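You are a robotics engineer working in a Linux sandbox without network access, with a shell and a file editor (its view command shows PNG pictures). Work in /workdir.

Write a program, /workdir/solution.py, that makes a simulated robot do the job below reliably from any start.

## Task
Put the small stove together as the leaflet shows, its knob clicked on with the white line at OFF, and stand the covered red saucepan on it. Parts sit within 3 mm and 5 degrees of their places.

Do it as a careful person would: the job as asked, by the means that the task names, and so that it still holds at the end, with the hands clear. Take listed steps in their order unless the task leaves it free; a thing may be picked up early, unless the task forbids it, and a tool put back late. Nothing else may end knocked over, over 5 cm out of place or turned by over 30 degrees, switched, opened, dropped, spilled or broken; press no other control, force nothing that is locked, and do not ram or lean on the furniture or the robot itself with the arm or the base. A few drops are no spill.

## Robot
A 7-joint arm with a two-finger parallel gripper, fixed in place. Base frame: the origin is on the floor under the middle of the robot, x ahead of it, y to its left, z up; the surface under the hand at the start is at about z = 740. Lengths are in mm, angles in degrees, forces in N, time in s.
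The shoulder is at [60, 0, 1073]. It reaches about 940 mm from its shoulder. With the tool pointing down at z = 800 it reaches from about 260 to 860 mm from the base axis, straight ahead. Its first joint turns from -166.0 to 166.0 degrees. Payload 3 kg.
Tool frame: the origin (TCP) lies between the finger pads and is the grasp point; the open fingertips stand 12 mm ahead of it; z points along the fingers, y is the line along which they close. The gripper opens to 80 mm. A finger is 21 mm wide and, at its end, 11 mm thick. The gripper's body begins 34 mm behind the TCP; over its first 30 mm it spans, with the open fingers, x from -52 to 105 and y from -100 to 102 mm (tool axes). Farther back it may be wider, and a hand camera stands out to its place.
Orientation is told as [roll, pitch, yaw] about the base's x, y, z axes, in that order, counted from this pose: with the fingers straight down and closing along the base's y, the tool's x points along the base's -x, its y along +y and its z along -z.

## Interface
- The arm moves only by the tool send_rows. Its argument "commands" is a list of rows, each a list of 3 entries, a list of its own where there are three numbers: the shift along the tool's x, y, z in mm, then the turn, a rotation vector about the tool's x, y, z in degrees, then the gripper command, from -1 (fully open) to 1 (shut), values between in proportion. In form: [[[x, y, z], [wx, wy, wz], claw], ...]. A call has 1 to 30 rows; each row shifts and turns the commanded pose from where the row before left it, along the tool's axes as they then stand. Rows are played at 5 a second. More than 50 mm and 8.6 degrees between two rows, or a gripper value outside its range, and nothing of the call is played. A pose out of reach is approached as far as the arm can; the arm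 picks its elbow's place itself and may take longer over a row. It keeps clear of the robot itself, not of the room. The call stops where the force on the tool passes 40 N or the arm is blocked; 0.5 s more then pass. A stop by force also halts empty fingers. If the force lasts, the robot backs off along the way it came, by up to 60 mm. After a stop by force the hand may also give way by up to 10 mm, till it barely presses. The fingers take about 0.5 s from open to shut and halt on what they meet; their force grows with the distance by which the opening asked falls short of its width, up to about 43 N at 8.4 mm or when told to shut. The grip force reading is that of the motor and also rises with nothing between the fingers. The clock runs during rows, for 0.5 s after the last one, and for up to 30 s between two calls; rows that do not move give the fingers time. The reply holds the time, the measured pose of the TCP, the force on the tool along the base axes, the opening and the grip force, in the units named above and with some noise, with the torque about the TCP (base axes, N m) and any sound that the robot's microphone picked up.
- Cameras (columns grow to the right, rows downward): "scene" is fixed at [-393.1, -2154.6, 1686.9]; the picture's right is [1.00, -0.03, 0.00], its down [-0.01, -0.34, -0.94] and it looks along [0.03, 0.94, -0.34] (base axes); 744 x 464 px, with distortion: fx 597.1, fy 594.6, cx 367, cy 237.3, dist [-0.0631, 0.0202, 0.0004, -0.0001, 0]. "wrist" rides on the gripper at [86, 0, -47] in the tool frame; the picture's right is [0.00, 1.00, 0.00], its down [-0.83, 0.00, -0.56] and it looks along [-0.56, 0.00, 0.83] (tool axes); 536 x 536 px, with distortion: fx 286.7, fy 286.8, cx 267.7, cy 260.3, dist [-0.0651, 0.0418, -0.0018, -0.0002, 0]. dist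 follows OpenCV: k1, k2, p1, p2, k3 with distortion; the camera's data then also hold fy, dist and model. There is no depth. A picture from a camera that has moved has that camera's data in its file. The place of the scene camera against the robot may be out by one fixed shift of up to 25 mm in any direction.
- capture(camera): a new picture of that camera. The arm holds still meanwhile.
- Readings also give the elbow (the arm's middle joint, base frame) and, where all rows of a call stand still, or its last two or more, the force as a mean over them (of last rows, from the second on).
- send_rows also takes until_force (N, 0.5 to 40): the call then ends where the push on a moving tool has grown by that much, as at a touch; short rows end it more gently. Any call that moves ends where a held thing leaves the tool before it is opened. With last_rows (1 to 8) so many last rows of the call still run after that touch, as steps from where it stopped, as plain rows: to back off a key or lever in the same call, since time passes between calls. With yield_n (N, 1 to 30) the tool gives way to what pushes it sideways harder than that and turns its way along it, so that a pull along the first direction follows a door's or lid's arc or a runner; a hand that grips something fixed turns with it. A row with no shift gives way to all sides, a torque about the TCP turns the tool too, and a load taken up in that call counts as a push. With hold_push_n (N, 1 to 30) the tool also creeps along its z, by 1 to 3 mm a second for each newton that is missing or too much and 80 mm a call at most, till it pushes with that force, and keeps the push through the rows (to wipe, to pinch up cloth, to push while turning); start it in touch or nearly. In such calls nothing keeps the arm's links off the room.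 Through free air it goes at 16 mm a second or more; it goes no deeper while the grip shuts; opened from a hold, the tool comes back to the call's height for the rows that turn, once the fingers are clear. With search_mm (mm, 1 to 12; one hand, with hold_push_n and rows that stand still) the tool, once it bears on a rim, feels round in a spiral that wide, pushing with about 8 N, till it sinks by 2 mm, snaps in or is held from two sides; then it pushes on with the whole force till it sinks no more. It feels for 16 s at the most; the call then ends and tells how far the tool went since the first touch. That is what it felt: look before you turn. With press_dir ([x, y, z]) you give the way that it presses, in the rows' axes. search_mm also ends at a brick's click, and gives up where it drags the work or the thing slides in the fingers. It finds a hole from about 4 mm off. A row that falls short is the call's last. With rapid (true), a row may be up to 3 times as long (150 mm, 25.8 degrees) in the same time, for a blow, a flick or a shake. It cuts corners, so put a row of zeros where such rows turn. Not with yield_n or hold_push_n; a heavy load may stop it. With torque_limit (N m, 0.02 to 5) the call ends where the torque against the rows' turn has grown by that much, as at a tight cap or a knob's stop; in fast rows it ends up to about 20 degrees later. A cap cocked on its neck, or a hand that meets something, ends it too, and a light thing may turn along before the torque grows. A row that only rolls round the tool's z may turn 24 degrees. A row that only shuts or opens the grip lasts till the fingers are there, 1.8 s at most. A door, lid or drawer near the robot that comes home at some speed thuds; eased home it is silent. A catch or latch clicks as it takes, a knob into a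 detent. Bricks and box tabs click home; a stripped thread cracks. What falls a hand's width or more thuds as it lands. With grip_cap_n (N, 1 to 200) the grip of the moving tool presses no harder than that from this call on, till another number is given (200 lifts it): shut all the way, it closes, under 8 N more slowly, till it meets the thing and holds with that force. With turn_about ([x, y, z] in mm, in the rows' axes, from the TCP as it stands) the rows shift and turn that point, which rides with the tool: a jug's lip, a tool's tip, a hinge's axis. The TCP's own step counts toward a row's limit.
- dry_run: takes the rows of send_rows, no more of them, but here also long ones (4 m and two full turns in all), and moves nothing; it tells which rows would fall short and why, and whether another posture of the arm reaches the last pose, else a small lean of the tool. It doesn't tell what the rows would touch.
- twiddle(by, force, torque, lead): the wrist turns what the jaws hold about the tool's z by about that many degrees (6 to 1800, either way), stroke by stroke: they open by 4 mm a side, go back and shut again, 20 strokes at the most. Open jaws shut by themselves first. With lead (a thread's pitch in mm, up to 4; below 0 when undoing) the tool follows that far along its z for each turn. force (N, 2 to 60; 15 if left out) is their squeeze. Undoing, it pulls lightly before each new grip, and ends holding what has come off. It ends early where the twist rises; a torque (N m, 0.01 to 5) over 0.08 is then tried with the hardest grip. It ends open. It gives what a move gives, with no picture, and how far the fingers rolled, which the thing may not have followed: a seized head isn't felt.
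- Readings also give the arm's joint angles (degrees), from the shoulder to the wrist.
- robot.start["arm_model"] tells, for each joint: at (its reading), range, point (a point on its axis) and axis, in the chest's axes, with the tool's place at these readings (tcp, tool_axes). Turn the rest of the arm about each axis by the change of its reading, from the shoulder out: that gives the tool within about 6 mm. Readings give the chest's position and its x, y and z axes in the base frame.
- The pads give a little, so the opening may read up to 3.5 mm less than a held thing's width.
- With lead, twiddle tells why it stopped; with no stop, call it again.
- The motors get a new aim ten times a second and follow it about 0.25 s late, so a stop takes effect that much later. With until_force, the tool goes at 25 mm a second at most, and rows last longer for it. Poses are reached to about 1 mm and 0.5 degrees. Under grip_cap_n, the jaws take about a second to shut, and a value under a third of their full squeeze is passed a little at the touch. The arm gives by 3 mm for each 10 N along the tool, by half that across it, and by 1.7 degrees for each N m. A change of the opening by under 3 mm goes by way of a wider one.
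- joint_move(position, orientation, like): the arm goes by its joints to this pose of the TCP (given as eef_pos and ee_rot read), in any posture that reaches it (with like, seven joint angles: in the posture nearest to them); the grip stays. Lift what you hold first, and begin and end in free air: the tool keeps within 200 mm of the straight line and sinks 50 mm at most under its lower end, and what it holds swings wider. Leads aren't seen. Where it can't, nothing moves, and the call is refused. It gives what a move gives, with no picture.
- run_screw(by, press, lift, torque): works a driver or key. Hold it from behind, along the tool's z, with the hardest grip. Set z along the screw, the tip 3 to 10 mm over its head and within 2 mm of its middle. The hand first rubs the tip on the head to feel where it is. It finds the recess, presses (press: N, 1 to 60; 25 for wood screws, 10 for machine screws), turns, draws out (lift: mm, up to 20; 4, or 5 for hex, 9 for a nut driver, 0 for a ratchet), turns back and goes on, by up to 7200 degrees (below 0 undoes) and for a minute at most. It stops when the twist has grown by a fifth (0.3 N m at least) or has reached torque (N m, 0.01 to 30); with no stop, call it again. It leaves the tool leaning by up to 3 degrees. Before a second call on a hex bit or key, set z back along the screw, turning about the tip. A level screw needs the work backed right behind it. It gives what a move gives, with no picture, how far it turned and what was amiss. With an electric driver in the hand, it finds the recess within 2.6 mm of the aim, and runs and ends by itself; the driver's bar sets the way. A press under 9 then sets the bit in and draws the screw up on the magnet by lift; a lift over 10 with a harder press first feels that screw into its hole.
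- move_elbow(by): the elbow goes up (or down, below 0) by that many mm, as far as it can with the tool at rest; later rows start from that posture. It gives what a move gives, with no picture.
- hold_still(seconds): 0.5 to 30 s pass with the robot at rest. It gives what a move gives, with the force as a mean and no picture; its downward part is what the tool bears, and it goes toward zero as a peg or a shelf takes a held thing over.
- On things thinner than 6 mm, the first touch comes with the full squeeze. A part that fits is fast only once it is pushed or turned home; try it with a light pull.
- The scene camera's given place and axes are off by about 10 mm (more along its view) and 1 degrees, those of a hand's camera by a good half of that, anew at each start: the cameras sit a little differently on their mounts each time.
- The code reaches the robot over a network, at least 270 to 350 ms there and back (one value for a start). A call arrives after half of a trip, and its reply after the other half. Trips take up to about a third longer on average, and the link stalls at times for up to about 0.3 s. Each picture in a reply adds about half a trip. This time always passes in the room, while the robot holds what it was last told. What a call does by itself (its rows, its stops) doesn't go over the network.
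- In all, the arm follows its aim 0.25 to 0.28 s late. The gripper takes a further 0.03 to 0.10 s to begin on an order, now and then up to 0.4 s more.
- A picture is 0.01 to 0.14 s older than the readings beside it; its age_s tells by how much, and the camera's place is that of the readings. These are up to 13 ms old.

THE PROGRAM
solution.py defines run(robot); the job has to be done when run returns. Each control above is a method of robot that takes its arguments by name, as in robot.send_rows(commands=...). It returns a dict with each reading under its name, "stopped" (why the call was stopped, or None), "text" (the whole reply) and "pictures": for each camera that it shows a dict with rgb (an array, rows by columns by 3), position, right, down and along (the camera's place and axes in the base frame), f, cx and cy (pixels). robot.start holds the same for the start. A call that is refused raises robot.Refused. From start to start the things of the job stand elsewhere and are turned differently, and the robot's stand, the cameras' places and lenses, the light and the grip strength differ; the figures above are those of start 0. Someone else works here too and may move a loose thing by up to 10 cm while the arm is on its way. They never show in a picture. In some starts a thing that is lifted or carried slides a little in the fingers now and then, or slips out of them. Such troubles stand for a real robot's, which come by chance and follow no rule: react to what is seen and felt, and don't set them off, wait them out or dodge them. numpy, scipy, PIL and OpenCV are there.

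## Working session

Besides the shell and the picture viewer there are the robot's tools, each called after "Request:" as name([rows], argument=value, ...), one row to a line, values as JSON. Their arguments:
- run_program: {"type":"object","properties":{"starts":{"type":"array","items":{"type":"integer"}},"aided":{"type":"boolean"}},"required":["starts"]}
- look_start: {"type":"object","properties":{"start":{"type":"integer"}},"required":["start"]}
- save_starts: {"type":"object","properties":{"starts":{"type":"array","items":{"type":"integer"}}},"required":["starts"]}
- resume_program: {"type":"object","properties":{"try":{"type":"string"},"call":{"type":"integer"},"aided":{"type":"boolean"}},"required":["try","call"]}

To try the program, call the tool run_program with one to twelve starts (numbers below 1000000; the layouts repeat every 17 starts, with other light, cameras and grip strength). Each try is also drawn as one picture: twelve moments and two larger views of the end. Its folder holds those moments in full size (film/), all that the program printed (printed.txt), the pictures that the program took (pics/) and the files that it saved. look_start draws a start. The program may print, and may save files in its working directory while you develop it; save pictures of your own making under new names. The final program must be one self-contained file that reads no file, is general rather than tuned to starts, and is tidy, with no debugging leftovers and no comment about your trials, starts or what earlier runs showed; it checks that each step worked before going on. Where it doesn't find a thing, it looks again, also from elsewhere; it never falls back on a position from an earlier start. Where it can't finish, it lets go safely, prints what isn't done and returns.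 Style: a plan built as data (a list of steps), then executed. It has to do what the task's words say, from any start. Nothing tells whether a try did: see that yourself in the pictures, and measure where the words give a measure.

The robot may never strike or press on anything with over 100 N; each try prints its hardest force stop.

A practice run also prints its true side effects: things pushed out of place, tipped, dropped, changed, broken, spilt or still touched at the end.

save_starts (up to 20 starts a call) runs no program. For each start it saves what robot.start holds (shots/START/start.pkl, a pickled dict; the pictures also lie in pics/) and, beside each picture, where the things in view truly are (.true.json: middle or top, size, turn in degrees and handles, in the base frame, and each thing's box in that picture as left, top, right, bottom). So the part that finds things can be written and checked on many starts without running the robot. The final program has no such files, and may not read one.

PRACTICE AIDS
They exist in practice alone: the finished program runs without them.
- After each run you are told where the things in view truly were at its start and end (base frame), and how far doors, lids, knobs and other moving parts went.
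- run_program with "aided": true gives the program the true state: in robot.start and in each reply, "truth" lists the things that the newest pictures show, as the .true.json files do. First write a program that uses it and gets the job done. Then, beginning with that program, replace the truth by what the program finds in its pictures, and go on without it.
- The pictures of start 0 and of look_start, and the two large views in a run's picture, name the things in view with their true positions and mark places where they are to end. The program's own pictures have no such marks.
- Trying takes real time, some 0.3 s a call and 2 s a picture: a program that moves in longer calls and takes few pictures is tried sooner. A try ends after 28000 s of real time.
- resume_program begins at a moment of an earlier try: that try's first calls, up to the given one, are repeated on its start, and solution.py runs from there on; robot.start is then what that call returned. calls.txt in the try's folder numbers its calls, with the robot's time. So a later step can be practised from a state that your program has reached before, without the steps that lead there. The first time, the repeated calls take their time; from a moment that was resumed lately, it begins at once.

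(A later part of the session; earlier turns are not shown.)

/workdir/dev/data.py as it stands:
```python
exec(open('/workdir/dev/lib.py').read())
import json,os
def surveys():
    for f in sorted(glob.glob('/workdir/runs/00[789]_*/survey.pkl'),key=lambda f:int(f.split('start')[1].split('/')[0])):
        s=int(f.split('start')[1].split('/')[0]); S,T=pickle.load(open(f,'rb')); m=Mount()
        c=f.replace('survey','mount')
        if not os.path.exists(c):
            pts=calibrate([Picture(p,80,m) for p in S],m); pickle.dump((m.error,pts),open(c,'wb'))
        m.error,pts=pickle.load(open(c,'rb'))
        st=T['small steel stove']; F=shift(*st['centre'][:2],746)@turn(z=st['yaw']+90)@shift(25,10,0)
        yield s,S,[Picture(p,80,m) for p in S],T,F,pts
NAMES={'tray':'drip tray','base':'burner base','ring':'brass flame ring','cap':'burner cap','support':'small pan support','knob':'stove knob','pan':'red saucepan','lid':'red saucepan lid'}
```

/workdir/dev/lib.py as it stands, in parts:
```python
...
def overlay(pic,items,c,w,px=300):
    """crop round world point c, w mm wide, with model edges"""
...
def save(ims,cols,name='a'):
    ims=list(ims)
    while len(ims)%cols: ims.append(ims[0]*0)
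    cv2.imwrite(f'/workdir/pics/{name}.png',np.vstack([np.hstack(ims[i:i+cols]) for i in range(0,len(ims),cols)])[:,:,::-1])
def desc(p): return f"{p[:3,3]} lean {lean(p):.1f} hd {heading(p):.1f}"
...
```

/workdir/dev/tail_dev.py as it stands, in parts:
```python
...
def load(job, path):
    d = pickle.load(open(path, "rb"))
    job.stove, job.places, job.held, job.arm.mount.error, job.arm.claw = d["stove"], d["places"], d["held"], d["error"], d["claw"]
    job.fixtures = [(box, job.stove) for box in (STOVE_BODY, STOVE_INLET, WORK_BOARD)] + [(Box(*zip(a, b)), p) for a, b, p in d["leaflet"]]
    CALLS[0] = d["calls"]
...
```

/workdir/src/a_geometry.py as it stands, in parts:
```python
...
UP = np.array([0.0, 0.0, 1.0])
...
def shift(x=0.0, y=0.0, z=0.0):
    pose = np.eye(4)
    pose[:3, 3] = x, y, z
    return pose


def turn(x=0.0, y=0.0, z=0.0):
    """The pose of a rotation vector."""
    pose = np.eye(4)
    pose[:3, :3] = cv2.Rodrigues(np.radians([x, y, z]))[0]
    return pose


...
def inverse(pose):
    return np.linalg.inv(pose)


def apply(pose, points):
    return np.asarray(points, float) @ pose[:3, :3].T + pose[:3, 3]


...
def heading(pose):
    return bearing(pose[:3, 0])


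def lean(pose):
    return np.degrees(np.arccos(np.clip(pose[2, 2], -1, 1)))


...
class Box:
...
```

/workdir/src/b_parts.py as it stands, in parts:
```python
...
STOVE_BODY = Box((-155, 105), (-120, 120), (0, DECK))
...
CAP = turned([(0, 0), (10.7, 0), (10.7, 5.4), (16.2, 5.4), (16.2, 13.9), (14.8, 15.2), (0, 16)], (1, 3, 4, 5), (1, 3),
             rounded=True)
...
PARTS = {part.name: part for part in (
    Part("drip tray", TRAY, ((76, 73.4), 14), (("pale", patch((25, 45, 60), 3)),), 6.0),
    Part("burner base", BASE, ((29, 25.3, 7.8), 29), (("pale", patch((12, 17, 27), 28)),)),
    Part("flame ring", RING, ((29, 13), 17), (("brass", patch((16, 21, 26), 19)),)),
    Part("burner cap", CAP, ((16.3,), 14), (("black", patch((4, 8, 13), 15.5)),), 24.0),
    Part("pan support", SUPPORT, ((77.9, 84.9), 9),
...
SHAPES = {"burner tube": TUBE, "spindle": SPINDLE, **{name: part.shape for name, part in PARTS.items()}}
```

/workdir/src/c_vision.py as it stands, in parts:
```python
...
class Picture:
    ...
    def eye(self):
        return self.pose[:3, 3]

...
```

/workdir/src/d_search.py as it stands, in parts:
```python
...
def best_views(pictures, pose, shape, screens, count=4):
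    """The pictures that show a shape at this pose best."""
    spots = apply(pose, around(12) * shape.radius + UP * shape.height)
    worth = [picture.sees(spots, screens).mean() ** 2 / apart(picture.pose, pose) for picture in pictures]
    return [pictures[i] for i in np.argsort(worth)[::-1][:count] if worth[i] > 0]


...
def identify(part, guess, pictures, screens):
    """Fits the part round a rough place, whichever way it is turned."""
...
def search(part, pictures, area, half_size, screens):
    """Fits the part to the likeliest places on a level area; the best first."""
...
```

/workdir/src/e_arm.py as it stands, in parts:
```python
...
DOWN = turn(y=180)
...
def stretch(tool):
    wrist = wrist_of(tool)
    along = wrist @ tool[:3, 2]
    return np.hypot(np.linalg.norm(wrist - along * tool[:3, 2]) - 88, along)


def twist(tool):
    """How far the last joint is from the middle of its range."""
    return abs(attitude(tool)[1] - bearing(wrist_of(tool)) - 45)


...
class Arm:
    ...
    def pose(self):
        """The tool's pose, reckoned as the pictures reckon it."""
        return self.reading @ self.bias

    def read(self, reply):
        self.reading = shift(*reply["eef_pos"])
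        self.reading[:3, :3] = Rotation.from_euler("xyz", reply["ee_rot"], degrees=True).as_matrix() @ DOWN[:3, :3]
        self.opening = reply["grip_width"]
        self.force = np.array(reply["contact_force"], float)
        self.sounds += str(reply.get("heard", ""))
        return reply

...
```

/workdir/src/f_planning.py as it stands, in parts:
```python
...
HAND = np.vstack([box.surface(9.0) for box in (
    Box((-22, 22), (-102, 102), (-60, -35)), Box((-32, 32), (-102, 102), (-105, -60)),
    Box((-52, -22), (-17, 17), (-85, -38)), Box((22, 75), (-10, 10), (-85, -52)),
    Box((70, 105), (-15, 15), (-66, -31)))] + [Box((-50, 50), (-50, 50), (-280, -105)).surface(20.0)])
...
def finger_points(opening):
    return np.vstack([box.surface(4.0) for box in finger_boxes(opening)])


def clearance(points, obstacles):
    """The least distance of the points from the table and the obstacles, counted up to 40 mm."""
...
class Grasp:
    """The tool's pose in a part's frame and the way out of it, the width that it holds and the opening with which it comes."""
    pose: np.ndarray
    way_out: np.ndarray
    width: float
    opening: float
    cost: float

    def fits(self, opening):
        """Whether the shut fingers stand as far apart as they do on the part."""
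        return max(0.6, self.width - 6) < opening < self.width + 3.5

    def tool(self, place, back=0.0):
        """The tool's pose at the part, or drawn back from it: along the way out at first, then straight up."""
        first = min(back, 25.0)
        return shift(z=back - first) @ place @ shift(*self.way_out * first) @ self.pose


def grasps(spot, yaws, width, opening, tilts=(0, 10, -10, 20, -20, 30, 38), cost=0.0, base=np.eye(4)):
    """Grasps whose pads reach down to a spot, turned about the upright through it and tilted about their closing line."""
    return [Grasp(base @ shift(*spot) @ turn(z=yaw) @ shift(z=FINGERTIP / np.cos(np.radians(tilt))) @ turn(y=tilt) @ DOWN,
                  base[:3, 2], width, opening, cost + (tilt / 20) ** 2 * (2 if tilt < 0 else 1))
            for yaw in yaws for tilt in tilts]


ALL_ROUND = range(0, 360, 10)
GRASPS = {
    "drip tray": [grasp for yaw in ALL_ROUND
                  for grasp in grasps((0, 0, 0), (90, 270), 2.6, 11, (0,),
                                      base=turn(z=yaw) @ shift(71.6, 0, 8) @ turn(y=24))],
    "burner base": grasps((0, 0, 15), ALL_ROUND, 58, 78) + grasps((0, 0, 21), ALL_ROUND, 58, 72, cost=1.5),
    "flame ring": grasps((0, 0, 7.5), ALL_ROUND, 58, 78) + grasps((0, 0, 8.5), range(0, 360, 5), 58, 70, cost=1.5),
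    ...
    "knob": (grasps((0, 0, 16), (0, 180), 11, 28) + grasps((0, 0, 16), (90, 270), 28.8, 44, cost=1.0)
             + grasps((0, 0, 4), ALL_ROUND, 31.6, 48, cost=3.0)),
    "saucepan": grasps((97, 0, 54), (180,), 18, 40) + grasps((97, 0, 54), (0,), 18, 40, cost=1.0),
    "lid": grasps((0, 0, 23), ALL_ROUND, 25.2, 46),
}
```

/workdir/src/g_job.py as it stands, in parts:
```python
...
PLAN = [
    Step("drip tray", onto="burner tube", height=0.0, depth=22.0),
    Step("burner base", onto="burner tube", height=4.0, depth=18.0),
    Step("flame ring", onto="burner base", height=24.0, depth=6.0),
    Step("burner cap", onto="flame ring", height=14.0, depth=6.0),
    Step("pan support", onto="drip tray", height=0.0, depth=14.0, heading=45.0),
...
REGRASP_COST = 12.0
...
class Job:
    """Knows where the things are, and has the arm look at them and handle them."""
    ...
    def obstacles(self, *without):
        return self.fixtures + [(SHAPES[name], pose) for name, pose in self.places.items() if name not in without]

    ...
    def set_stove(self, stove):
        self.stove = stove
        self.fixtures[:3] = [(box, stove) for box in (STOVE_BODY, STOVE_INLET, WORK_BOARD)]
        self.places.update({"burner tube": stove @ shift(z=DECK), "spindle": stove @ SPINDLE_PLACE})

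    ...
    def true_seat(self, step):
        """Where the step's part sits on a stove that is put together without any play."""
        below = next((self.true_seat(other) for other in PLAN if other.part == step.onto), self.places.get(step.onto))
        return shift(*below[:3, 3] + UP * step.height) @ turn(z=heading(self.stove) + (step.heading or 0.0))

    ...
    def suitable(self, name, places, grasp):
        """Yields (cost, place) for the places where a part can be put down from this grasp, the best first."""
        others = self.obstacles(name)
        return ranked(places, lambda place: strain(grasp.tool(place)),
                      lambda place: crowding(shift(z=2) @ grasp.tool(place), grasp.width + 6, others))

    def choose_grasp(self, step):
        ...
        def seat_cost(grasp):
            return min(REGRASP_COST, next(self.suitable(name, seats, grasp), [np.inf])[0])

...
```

View /workdir/pics/a.png

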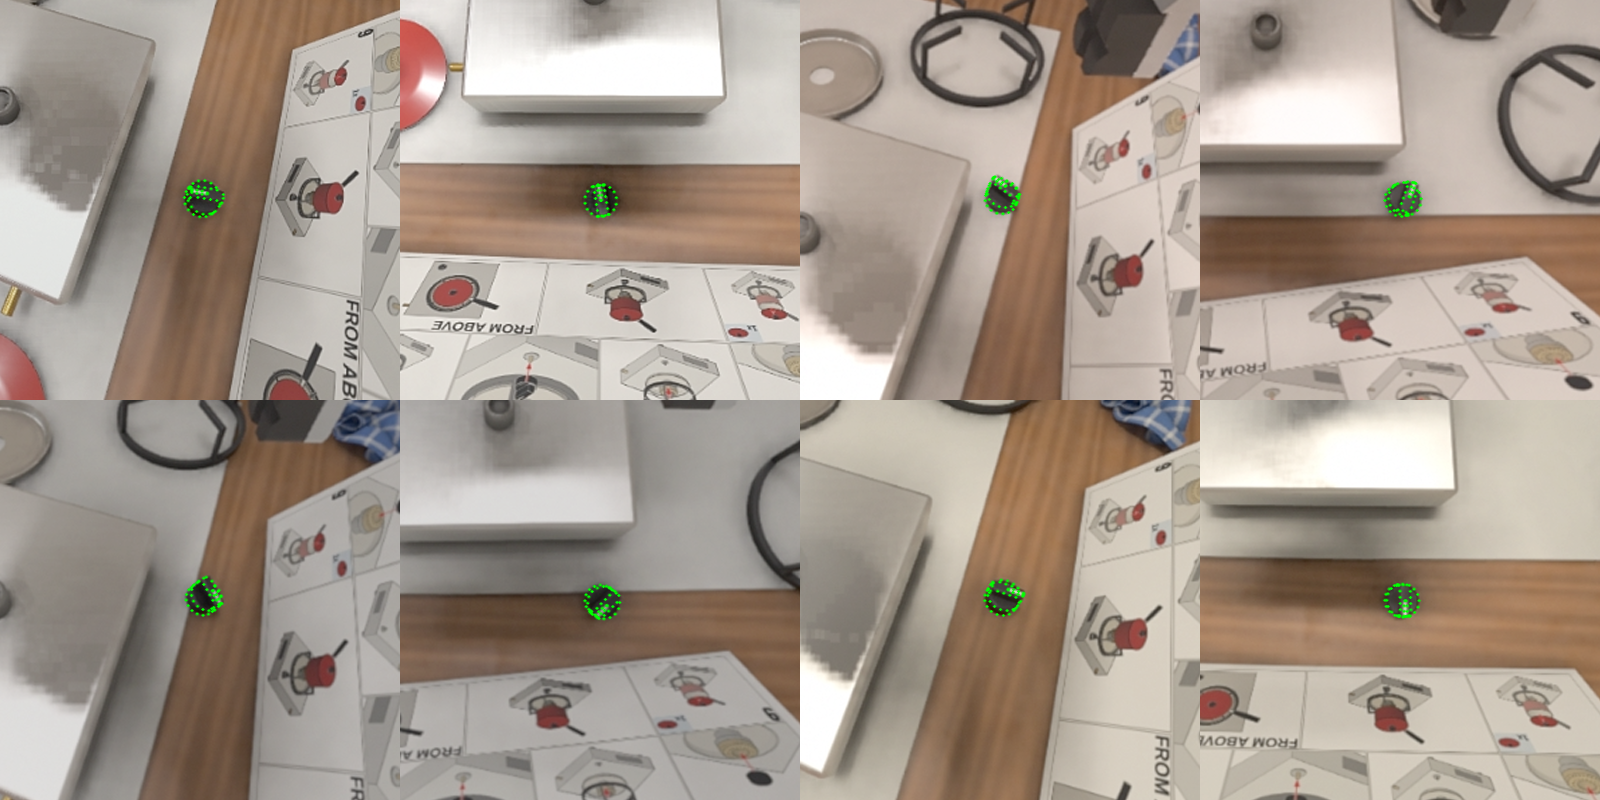

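```bash
cd /workdir; cat > dev/t12.py <<'E'
exec(open('/workdir/dev/lib.py').read())
class FakeArm:
    opening=80
    def can_follow(s,*g): return True
def log(*w): pass
def mkjob(s,upto):
    stove,places,leaf=pickle.load(open(f'/workdir/dev/lay{s}.pkl','rb'))
    j=Job.__new__(Job); j.arm=FakeArm(); j.fixtures=[]; j.places=places; j.held=None; j.set_stove(stove); j.fixtures+= [(Box(*zip(a,b)),p) for a,b,p in leaf]
    for st in PLAN[:upto]: j.places[st.part]=j.true_seat(st)
    return j
if __name__=='__main__' and len(sys.argv)>1 and sys.argv[1]=='go':
  for s,name,ups in ((5,'knob',(4,5)),(6,'knob',(4,5)),(0,'knob',(4,5)),(13,'knob',(4,5)),(1,'knob',(4,5)),(15,'flame ring',(2,))):
    for up in ups:
        j=mkjob(s,up); place=j.places[name]; others=j.obstacles(name); R=[]
        for g in GRASPS[name]:
            tool=g.tool(place)
            if twist(tool)>155: continue
            R.append((min(clearance(apply(tool,HAND),others),(712-stretch(tool))),clearance(apply(tool,finger_points(round(g.opening))),others),stretch(tool),g.width,lean(g.pose@DOWN),heading(inverse(j.stove)@tool@DOWN),g))
        R=[r for r in R if r[1]>.8]
        R.sort(key=lambda r:-r[0])
        print(s,up,name)
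        for r in R[:3]: print('    ',np.array(r[:6]),[round(clearance(apply(r[6].tool(place),HAND),[o]),0) for o in others[:4]])
E
python3 dev/t12.py go
```

```text
5 4 knob
     [ -7.05   1.38 707.63  31.6   10.   177.26] [np.float64(-7.0), np.float64(40.0), np.float64(40.0), np.float64(10.0)]
     [ -7.05   1.38 707.63  31.6   10.    -2.74] [np.float64(-7.0), np.float64(33.0), np.float64(27.0), np.float64(33.0)]
     [ -8.09   1.48 719.75  31.6   10.    77.36] [np.float64(-8.0), np.float64(33.0), np.float64(27.0), np.float64(3.0)]
5 5 knob
     [ -7.05   1.38 707.63  31.6   10.   177.26] [np.float64(-7.0), np.float64(40.0), np.float64(40.0), np.float64(10.0)]
     [ -7.05   1.38 707.63  31.6   10.    -2.74] [np.float64(-7.0), np.float64(33.0), np.float64(27.0), np.float64(33.0)]
     [ -8.09   1.48 719.75  31.6   10.    77.36] [np.float64(-8.0), np.float64(33.0), np.float64(27.0), np.float64(3.0)]
6 4 knob
     [ -0.7    3.47 699.61  31.6   10.    -4.93] [np.float64(-1.0), np.float64(35.0), np.float64(35.0), np.float64(11.0)]
     [ -1.08   2.59 696.69  31.6   10.   -15.54] [np.float64(-1.0), np.float64(34.0), np.float64(34.0), np.float64(6.0)]
     [ -1.18   2.5  664.28  31.6    0.   -25.3 ] [np.float64(-1.0), np.float64(40.0), np.float64(40.0), np.float64(4.0)]
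6 5 knob
     [ -0.7    3.47 699.61  31.6   10.    -4.93] [np.float64(-1.0), np.float64(35.0), np.float64(35.0), np.float64(11.0)]
     [ -1.08   2.59 696.69  31.6   10.   -15.54] [np.float64(-1.0), np.float64(34.0), np.float64(34.0), np.float64(6.0)]
     [ -1.18   2.5  664.28  31.6    0.   -25.3 ] [np.float64(-1.0), np.float64(40.0), np.float64(40.0), np.float64(4.0)]
0 4 knob
     [  3.68   0.98 645.41  31.6   30.    28.28] [np.float64(4.0), np.float64(30.0), np.float64(30.0), np.float64(7.0)]
     [  3.52   1.03 648.68  31.6   30.    18.32] [np.float64(4.0), np.float64(31.0), np.float64(31.0), np.float64(17.0)]
     [  3.38   1.11 648.92  31.6   30.     8.39] [np.float64(3.0), np.float64(31.0), np.float64(31.0), np.float64(20.0)]
0 5 knob
     [  3.68   0.98 645.41  31.6   30.    28.28] [np.float64(4.0), np.float64(30.0), np.float64(30.0), np.float64(7.0)]
     [  3.52   1.03 648.68  31.6   30.    18.32] [np.float64(4.0), np.float64(31.0), np.float64(31.0), np.float64(17.0)]
     [  3.38   1.11 648.92  31.6   30.     8.39] [np.float64(3.0), np.float64(31.0), np.float64(31.0), np.float64(20.0)]
13 4 knob
     [ 23.55  14.19 558.22  28.8   38.    94.53] [np.float64(24.0), np.float64(34.0), np.float64(28.0), np.float64(34.0)]
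     [ 15.88  13.1  545.81  28.8   30.    94.78] [np.float64(16.0), np.float64(40.0), np.float64(36.0), np.float64(40.0)]
     [ 12.72   2.17 580.8   31.6   38.    84.56] [np.float64(13.0), np.float64(23.0), np.float64(17.0), np.float64(23.0)]
13 5 knob
     [ 23.55  14.19 558.22  28.8   38.    94.53] [np.float64(24.0), np.float64(34.0), np.float64(28.0), np.float64(34.0)]
     [ 15.88  13.1  545.81  28.8   30.    94.78] [np.float64(16.0), np.float64(40.0), np.float64(36.0), np.float64(40.0)]
     [ 12.72   2.17 580.8   31.6   38.    84.56] [np.float64(13.0), np.float64(23.0), np.float64(17.0), np.float64(23.0)]
1 4 knob
     [   9.88   14.84  656.35   11.     20.   -170.09] [np.float64(10.0), np.float64(40.0), np.float64(40.0), np.float64(18.0)]
     [  8.25   2.75 658.54  31.6   20.   179.91] [np.float64(8.0), np.float64(36.0), np.float64(30.0), np.float64(13.0)]
     [   6.58    2.76  658.99   31.6    20.   -170.09] [np.float64(7.0), np.float64(36.0), np.float64(30.0), np.float64(12.0)]
1 5 knob
     [   9.88   14.84  656.35   11.     20.   -170.09] [np.float64(10.0), np.float64(40.0), np.float64(40.0), np.float64(18.0)]
     [  8.25   2.75 658.54  31.6   20.   179.91] [np.float64(8.0), np.float64(36.0), np.float64(30.0), np.float64(13.0)]
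     [   6.58    2.76  658.99   31.6    20.   -170.09] [np.float64(7.0), np.float64(36.0), np.float64(30.0), np.float64(12.0)]
15 2 flame ring
     [  0.76   8.37 711.24  58.    38.   145.17] [np.float64(23.0), np.float64(23.0), np.float64(17.0), np.float64(23.0)]
     [  0.72   8.34 711.28  58.    38.   150.14] [np.float64(23.0), np.float64(23.0), np.float64(17.0), np.float64(23.0)]
     [  0.49   7.37 711.51  58.    38.   145.17] [np.float64(22.0), np.float64(22.0), np.float64(16.0), np.float64(22.0)]
```

```bash
cd /workdir; ls shots/8 shots/8/pics; python3 - <<'E'
import json,glob,numpy as np
for s in (8,10,14,16,5,6):
    T={}
    for f in glob.glob(f'shots/{s}/**/*.true.json',recursive=True):
        d=json.load(open(f))
        for t in (d if isinstance(d,list) else d.get('things',d)): T[t['name']]=t
    st=T['small steel stove']; a=np.radians(st['yaw']+90); R=np.array([[np.cos(a),-np.sin(a)],[np.sin(a),np.cos(a)]]); o=np.array(st['centre'][:2])+R@[25,10]
    print(s,o.round(),st['yaw']+90,{n.split()[-1]:[*(R.T@(np.array(t['centre'][:2])-o)).round().astype(int).tolist(),round(t['yaw']-st['yaw']),t.get('tilt')] for n,t in T.items() if 'centre' in t})
E
```

```text
shots/8:
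pics
start.pkl

shots/8/pics:
000_scene.json
000_scene.png
000_scene.true.json
000_wrist.json
000_wrist.png
000_wrist.true.json
8 [380. 489.] 45.0 {'stove': [-25, -10, 0, 0], 'tray': [-111, 228, 180, 0], 'base': [2, -457, -90, 0], 'ring': [157, -362, -26, 16], 'cap': [-202, 342, 49, 0], 'support': [12, 436, 115, 3], 'saucepan': [-110, -277, 0, 0], 'lid': [60, -222, 180, 0], 'knob': [149, 49, -76, 0], 'board': [-31, 0, 0, 0]}
10 [420. 446.] 45.0 {'stove': [-25, -10, 0, 0], 'tray': [-132, 224, 90, 0], 'base': [8, -446, 130, 0], 'ring': [149, -423, -46, 12], 'support': [78, 356, -130, 0], 'saucepan': [-110, -277, 0, 0], 'lid': [60, -222, 180, 0], 'knob': [140, 32, 67, 0], 'board': [-30, -1, 0, 0]}
14 [562.  68.] 0.0 {'stove': [-25, -10, 0, 0], 'tray': [-110, 228, 180, 0], 'base': [-23, -469, 19, 0], 'ring': [77, -446, 260, 0], 'cap': [-203, 368, 241, 0], 'support': [127, 308, 269, 0], 'saucepan': [-110, -277, 0, 0], 'lid': [60, -222, 180, 0], 'knob': [186, 6, 69, 0], 'board': [-30, 0, 0, 0]}
16 [496. 441.] 45.0 {'stove': [-25, -10, 0, 0], 'tray': [-109, 228, 180, 0], 'base': [20, -337, -5, 0], 'ring': [5, -448, 166, 0], 'cap': [-162, 344, 208, 0], 'support': [110, 380, 138, 3], 'saucepan': [-149, -321, 0, 0], 'lid': [58, -222, 180, 0], 'knob': [183, 0, -129, 0], 'board': [-31, 0, 0, 0]}
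5 [430. 530.] 42.0 {'stove': [-25, -10, 0, 0], 'tray': [-109, 228, 180, 0], 'base': [19, -358, 180, 0], 'ring': [108, -381, 54, 0], 'support': [61, 327, 190, 0], 'saucepan': [-110, -276, 0, 0], 'lid': [60, -222, 180, 0], 'board': [-30, 0, 0, 0]}
6 [562. 118.] 0.0 {'stove': [-25, -10, 0, 0], 'tray': [-135, 226, 14, 0], 'base': [27, -435, 259, 10], 'ring': [147, -385, 123, 0], 'support': [82, 346, 266, 0], 'saucepan': [-110, -277, 0, 0], 'lid': [35, -221, -1, 0], 'knob': [166, 100, -45, 15]}
```

```bash
cd /workdir; python3 - <<'E'
s=open('src/f_planning.py').read()
s=s.replace('''    """The tool's pose in a part's frame and the way out of it, the width that it holds and the opening with which it comes."""
''','''    """The tool's pose in a part's frame, the way out of it, the width that it holds and the opening with which it comes.

    A grasp that is not firm may turn the part in the fingers.  It only serves to fetch the part out of a tight spot.
    """
''')
s=s.replace('''    cost: float

    def fits(self, opening):
        """Whether the shut fingers stand as far apart as they do on the part."""
        return max(0.6, self.width - 6) < opening < self.width + 3.5
''','''    cost: float
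    firm: bool

    def fits(self, opening):
        """Whether the shut fingers stand as far apart as they do on the part."""
        return max(0.6, self.width - 6 if self.firm else 5) < opening < self.width + 3.5
''')
s=s.replace('''tilts=(0, 10, -10, 20, -20, 30, 38), cost=0.0, base=np.eye(4)):''','''tilts=(0, 10, -10, 20, -20, 30, 38, 46), cost=0.0, firm=True, base=np.eye(4)):''')
s=s.replace('''cost + (tilt / 20) ** 2 * (2 if tilt < 0 else 1))''','''cost + (tilt / 20) ** 2 * (2 if tilt < 0 else 1), firm)''')
s=s.replace('''             + grasps((0, 0, 4), ALL_ROUND, 31.6, 48, cost=3.0)),''','''             + grasps((0, 0, 4), ALL_ROUND, 31.6, 48, cost=3.0)
             + [grasp for height, cost in ((17, 0.0), (21, 2.0)) for side in (0, 6, -6) for yaw in ALL_ROUND
                for grasp in grasps((0, side, height), (0,), 31, 42 + 2 * abs(side), range(-25, 36, 5),
                                    cost + abs(side) / 3, False, turn(z=yaw))]),''')
open('src/f_planning.py','w').write(s)
s=open('src/g_job.py').read()
s=s.replace('''            return min(REGRASP_COST, next(self.suitable(name, seats, grasp), [np.inf])[0])''','''            return min(REGRASP_COST, next(self.suitable(name, seats if grasp.firm else [], grasp), [np.inf])[0])''')
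open('src/g_job.py','w').write(s)
E
cat > dev/t13.py <<'E'
exec(open('/workdir/dev/t12.py').read())
LOG=[]
def log(*w): LOG.append(w)
EXTRA={8:((380,489,45),(149,49,-76),215),10:((420,446,45),(140,32,67),215),14:((562,68,0),(186,6,69),245),16:((496,441,45),(183,0,-129),245)}
def anyjob(s,up):
    if s not in EXTRA: return mkjob(s,up)
    (x,y,a),(kx,ky,ka),lf=EXTRA[s]; stove=shift(x,y,746)@turn(z=a)
    j=Job.__new__(Job); j.arm=FakeArm(); j.fixtures=[]; j.places={}; j.held=None; j.set_stove(stove); j.fixtures+=[(Box((0,150),(-260,260),(-60,300)),stove@shift(lf)@turn(y=29))]
    j.places['knob']=stove@shift(kx,ky,-6*(kx>170))@turn(z=ka)
    for st in PLAN[:up]: j.places[st.part]=j.true_seat(st)
    return j
for s,up in [(s,5) for s in (0,1,2,3,4,5,6,8,10,12,13,14,16)]+[(15,2)]:
    j=anyjob(s,up); st=PLAN[up]; t=time.time()
    try:
        g=j.choose_grasp(st); tool=g.tool(j.places[st.part]); o=j.obstacles(st.part)
        print(s,f"cost {LOG[-1][2]} firm {g.firm} w{g.width} open {g.opening} tilt {lean(g.pose@DOWN):.0f} z {g.pose[2,3]:.0f} hand {clearance(apply(tool,HAND),o):.1f} fing {clearance(apply(tool,finger_points(round(g.opening))),o):.1f} stretch {stretch(tool):.0f} twist {twist(tool):.0f}  {time.time()-t:.0f}s")
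    except Trouble as e: print(s,e,f'{time.time()-t:.0f}s')
E
OPENBLAS_NUM_THREADS=1 python3 dev/t13.py
```

```text
0 cost 13.78 firm True w31.6 open 48 tilt 30 z 18 hand 3.3 fing 1.2 stretch 646 twist 57  6s
1 cost 12.21 firm True w31.6 open 48 tilt 20 z 17 hand 8.3 fing 2.7 stretch 659 twist 133  4s
2 cost 8.1 firm True w31.6 open 48 tilt 38 z 19 hand 13.0 fing 3.5 stretch 540 twist 6  7s
3 cost 8.85 firm True w28.8 open 44 tilt 10 z 28 hand 5.2 fing 14.6 stretch 695 twist 66  4s
4 cost 7.33 firm True w28.8 open 44 tilt 10 z 28 hand 6.6 fing 15.0 stretch 669 twist 88  8s
5 the hand cannot get at the knob 2s
6 cost 15.15 firm False w31 open 42 tilt 10 z 29 hand 9.3 fing 15.4 stretch 698 twist 75  7s
8 the hand cannot get at the knob 6s
10 the hand cannot get at the knob 6s
12 cost 8.71 firm True w31.6 open 48 tilt 38 z 19 hand 17.2 fing 3.3 stretch 586 twist 38  11s
13 cost 14.29 firm False w31 open 42 tilt 30 z 31 hand 16.8 fing 14.3 stretch 591 twist 4  9s
14 cost 4.57 firm True w28.8 open 44 tilt 20 z 29 hand 9.9 fing 13.9 stretch 677 twist 70  6s
16 cost 15.03 firm False w31 open 42 tilt 15 z 29 hand 9.7 fing 15.1 stretch 676 twist 136  4s
15 cost 9.22 firm True w58 open 78 tilt 46 z 25 hand 8.9 fing 9.4 stretch 707 twist 121  0s
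```

```bash
cd /workdir; sed -i 's/^for s,up in \[(s,5)/if len(sys.argv)<2:\n  for s,up in [(s,5)/' dev/t13.py; python3 - <<'E'
s=open('/workdir/dev/t13.py').read()
a,b=s.split("if len(sys.argv)<2:\n")
b=b.split('\n'); b=[b[0]]+['  '+l for l in b[1:]]
open('/workdir/dev/t13.py','w').write(a+"if len(sys.argv)<2:\n"+'\n'.join(b))
E
cat > dev/t14.py <<'E'
exec(open('/workdir/dev/t13.py').read())
for s in (5,8,10):
    j=anyjob(s,5); place=j.places['knob']; others=j.obstacles('knob'); R=[]
    for yaw,tilt,roll in product(range(0,360,10),range(-25,41,5),(-20,-10,0,10,20)):
        tool=shift(*place[:3,3])@turn(z=heading(j.stove)+yaw)@shift(z=21)@turn(x=roll)@shift(z=12/np.cos(np.radians(tilt)))@turn(y=tilt)@DOWN
        if twist(tool)>160 or stretch(tool)>735: continue
        c=[clearance(apply(tool,HAND),[o]) for o in others[:1]+others[3:4]]
        R.append((min(*c,711-stretch(tool)),*c,stretch(tool),twist(tool),yaw,tilt,roll))
    R.sort(reverse=True); print(s)
    for r in R[:4]+[r for r in R if r[-1]==0][:4]: print('   ',np.array(r))
E
OPENBLAS_NUM_THREADS=1 python3 dev/t14.py x; python3 - <<'E'
import pickle
d=pickle.load(open('/workdir/shots/8/start.pkl','rb')); print(d['arm_model'])
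E
```

```text
5
    [  2.41   2.41  22.29 704.54 112.32 180.    15.    10.  ]
    [  1.84   1.84  27.05 704.58  14.65  90.    20.   -20.  ]
    [  1.32   1.32  38.46 704.54  67.68   0.   -15.   -10.  ]
    [  0.     0.    26.6  705.47  68.23   0.   -20.   -20.  ]
    [ -1.55  -1.55  40.   705.57  66.01   0.   -10.     0.  ]
    [ -1.55  -1.55  40.   692.41  66.48   0.   -15.     0.  ]
    [ -1.55  -1.55  32.09 680.65  66.96   0.   -20.     0.  ]
    [ -3.55  -3.55  25.42 692.41 113.52 180.    15.     0.  ]
8
    [  2.96   2.96  33.03 695.44  62.78 350.    15.    10.  ]
    [  2.96   2.96  30.97 704.26  53.32   0.    15.    10.  ]
    [  2.74   2.74  27.95 703.71  57.77 350.    20.    20.  ]
    [  2.67   6.48  30.88 708.33  66.63 350.    15.     0.  ]
    [  2.67   6.48  30.88 708.33  66.63 350.    15.     0.  ]
    [  0.87   0.87  37.02 692.87  57.55   0.    10.     0.  ]
    [  0.87   0.87  35.2  693.74  48.01  10.    10.     0.  ]
    [  0.87   0.87  35.2  690.97  67.11 350.    10.     0.  ]
10
    [  7.47   8.24  34.9  703.53  47.39   0.    20.    10.  ]
    [  7.38   7.38  36.85 694.86  56.57 350.    20.    10.  ]
    [  6.83   8.72  34.79 704.17  60.9  350.    20.     0.  ]
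    [  6.48   6.48  40.   687.76  51.93   0.    15.     0.  ]
    [  6.83   8.72  34.79 704.17  60.9  350.    20.     0.  ]
    [  6.48   6.48  40.   687.76  51.93   0.    15.     0.  ]
    [  6.48   6.48  38.75 688.15  42.63  10.    15.     0.  ]
    [  5.28   5.28  38.75 685.78  61.25 350.    15.     0.  ]
{'at': [70.98, -19.1, -15.54, 134.59, -5.6, 63.96, 58.72], 'range': [[-164.0, 164.0], [-99.0, 99.0], [-164.0, 164.0], [6.0, 174.0], [-164.0, 164.0], [-33.0, 179.0], [-209.0, 119.0]], 'point': [[60.0, 0.0, 0.0], [60.0, 0.0, 0.0], [26.3, -97.7, 298.6], [71.7, -33.9, 324.6], [276.4, 287.6, 229.8], [276.4, 287.6, 229.8], [322.1, 362.8, 122.8]], 'axis': [[0.0, 0.0, 1.0], [-0.9454, 0.3259, 0.0], [-0.1066, -0.3093, 0.945], [-0.8283, 0.5534, 0.0877], [0.4665, 0.7679, -0.439], [-0.8546, 0.5192, 0.0], [0.0, 0.0, -1.0]], 'slides': [False, False, False, False, False, False, False], 'tcp': [322.1, 362.8, 22.8], 'tool_axes': [[-1.0, 0.0, 0.0], [0.0, 1.0, 0.0], [0.0, 0.0, -1.0]]}
```

```bash
cd /workdir; cat > dev/t15.py <<'E'
exec(open('/workdir/dev/data.py').read())
for s,S,P,T,F,pts in surveys():
    if s!=9: continue
    stove,places,leaf=pickle.load(open(f'dev/lay{s}.pkl','rb'))
    tr=T['burner cap']; print(tr, apply(inverse(stove),tr['centre']))
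    c=np.array(tr['centre']); k=shift(*c-UP*8)
    scr=[(STOVE_BODY,stove)]+[(SHAPES[n],p) for n,p in places.items()]
    ims=[overlay(p,[],c,200,400) for p in best_views(P,k,CAP,scr,4)]
    save(ims,4)
    for r in search(PARTS['burner cap'],P,stove@shift(z=-3),(270,600),scr): print(r.score,r.colour,apply(inverse(stove),r.pose[:3,3]),lean(r.pose))
    r=identify(PARTS['burner cap'],k,best_views(P,k,CAP,scr),scr); print(r.score,r.colour,desc(r.pose))
E
python3 dev/t15.py
```

```text
{'name': 'burner cap', 'centre': [300.0, 390.0, 754.0], 'size': [33.0, 33.0, 16.0], 'yaw': -134.0, 'tilt': 0, 'foot_top_z': [746.0, 762.0]} [-204.36  412.45    8.  ]
0.7892040853743384 0.9901745007151649 [124.14 179.7   -3.07] 5.147625198485749
0.7038693468988195 0.7982277048092025 [299.28 389.72 745.45] lean 6.1 hd 0.1
```

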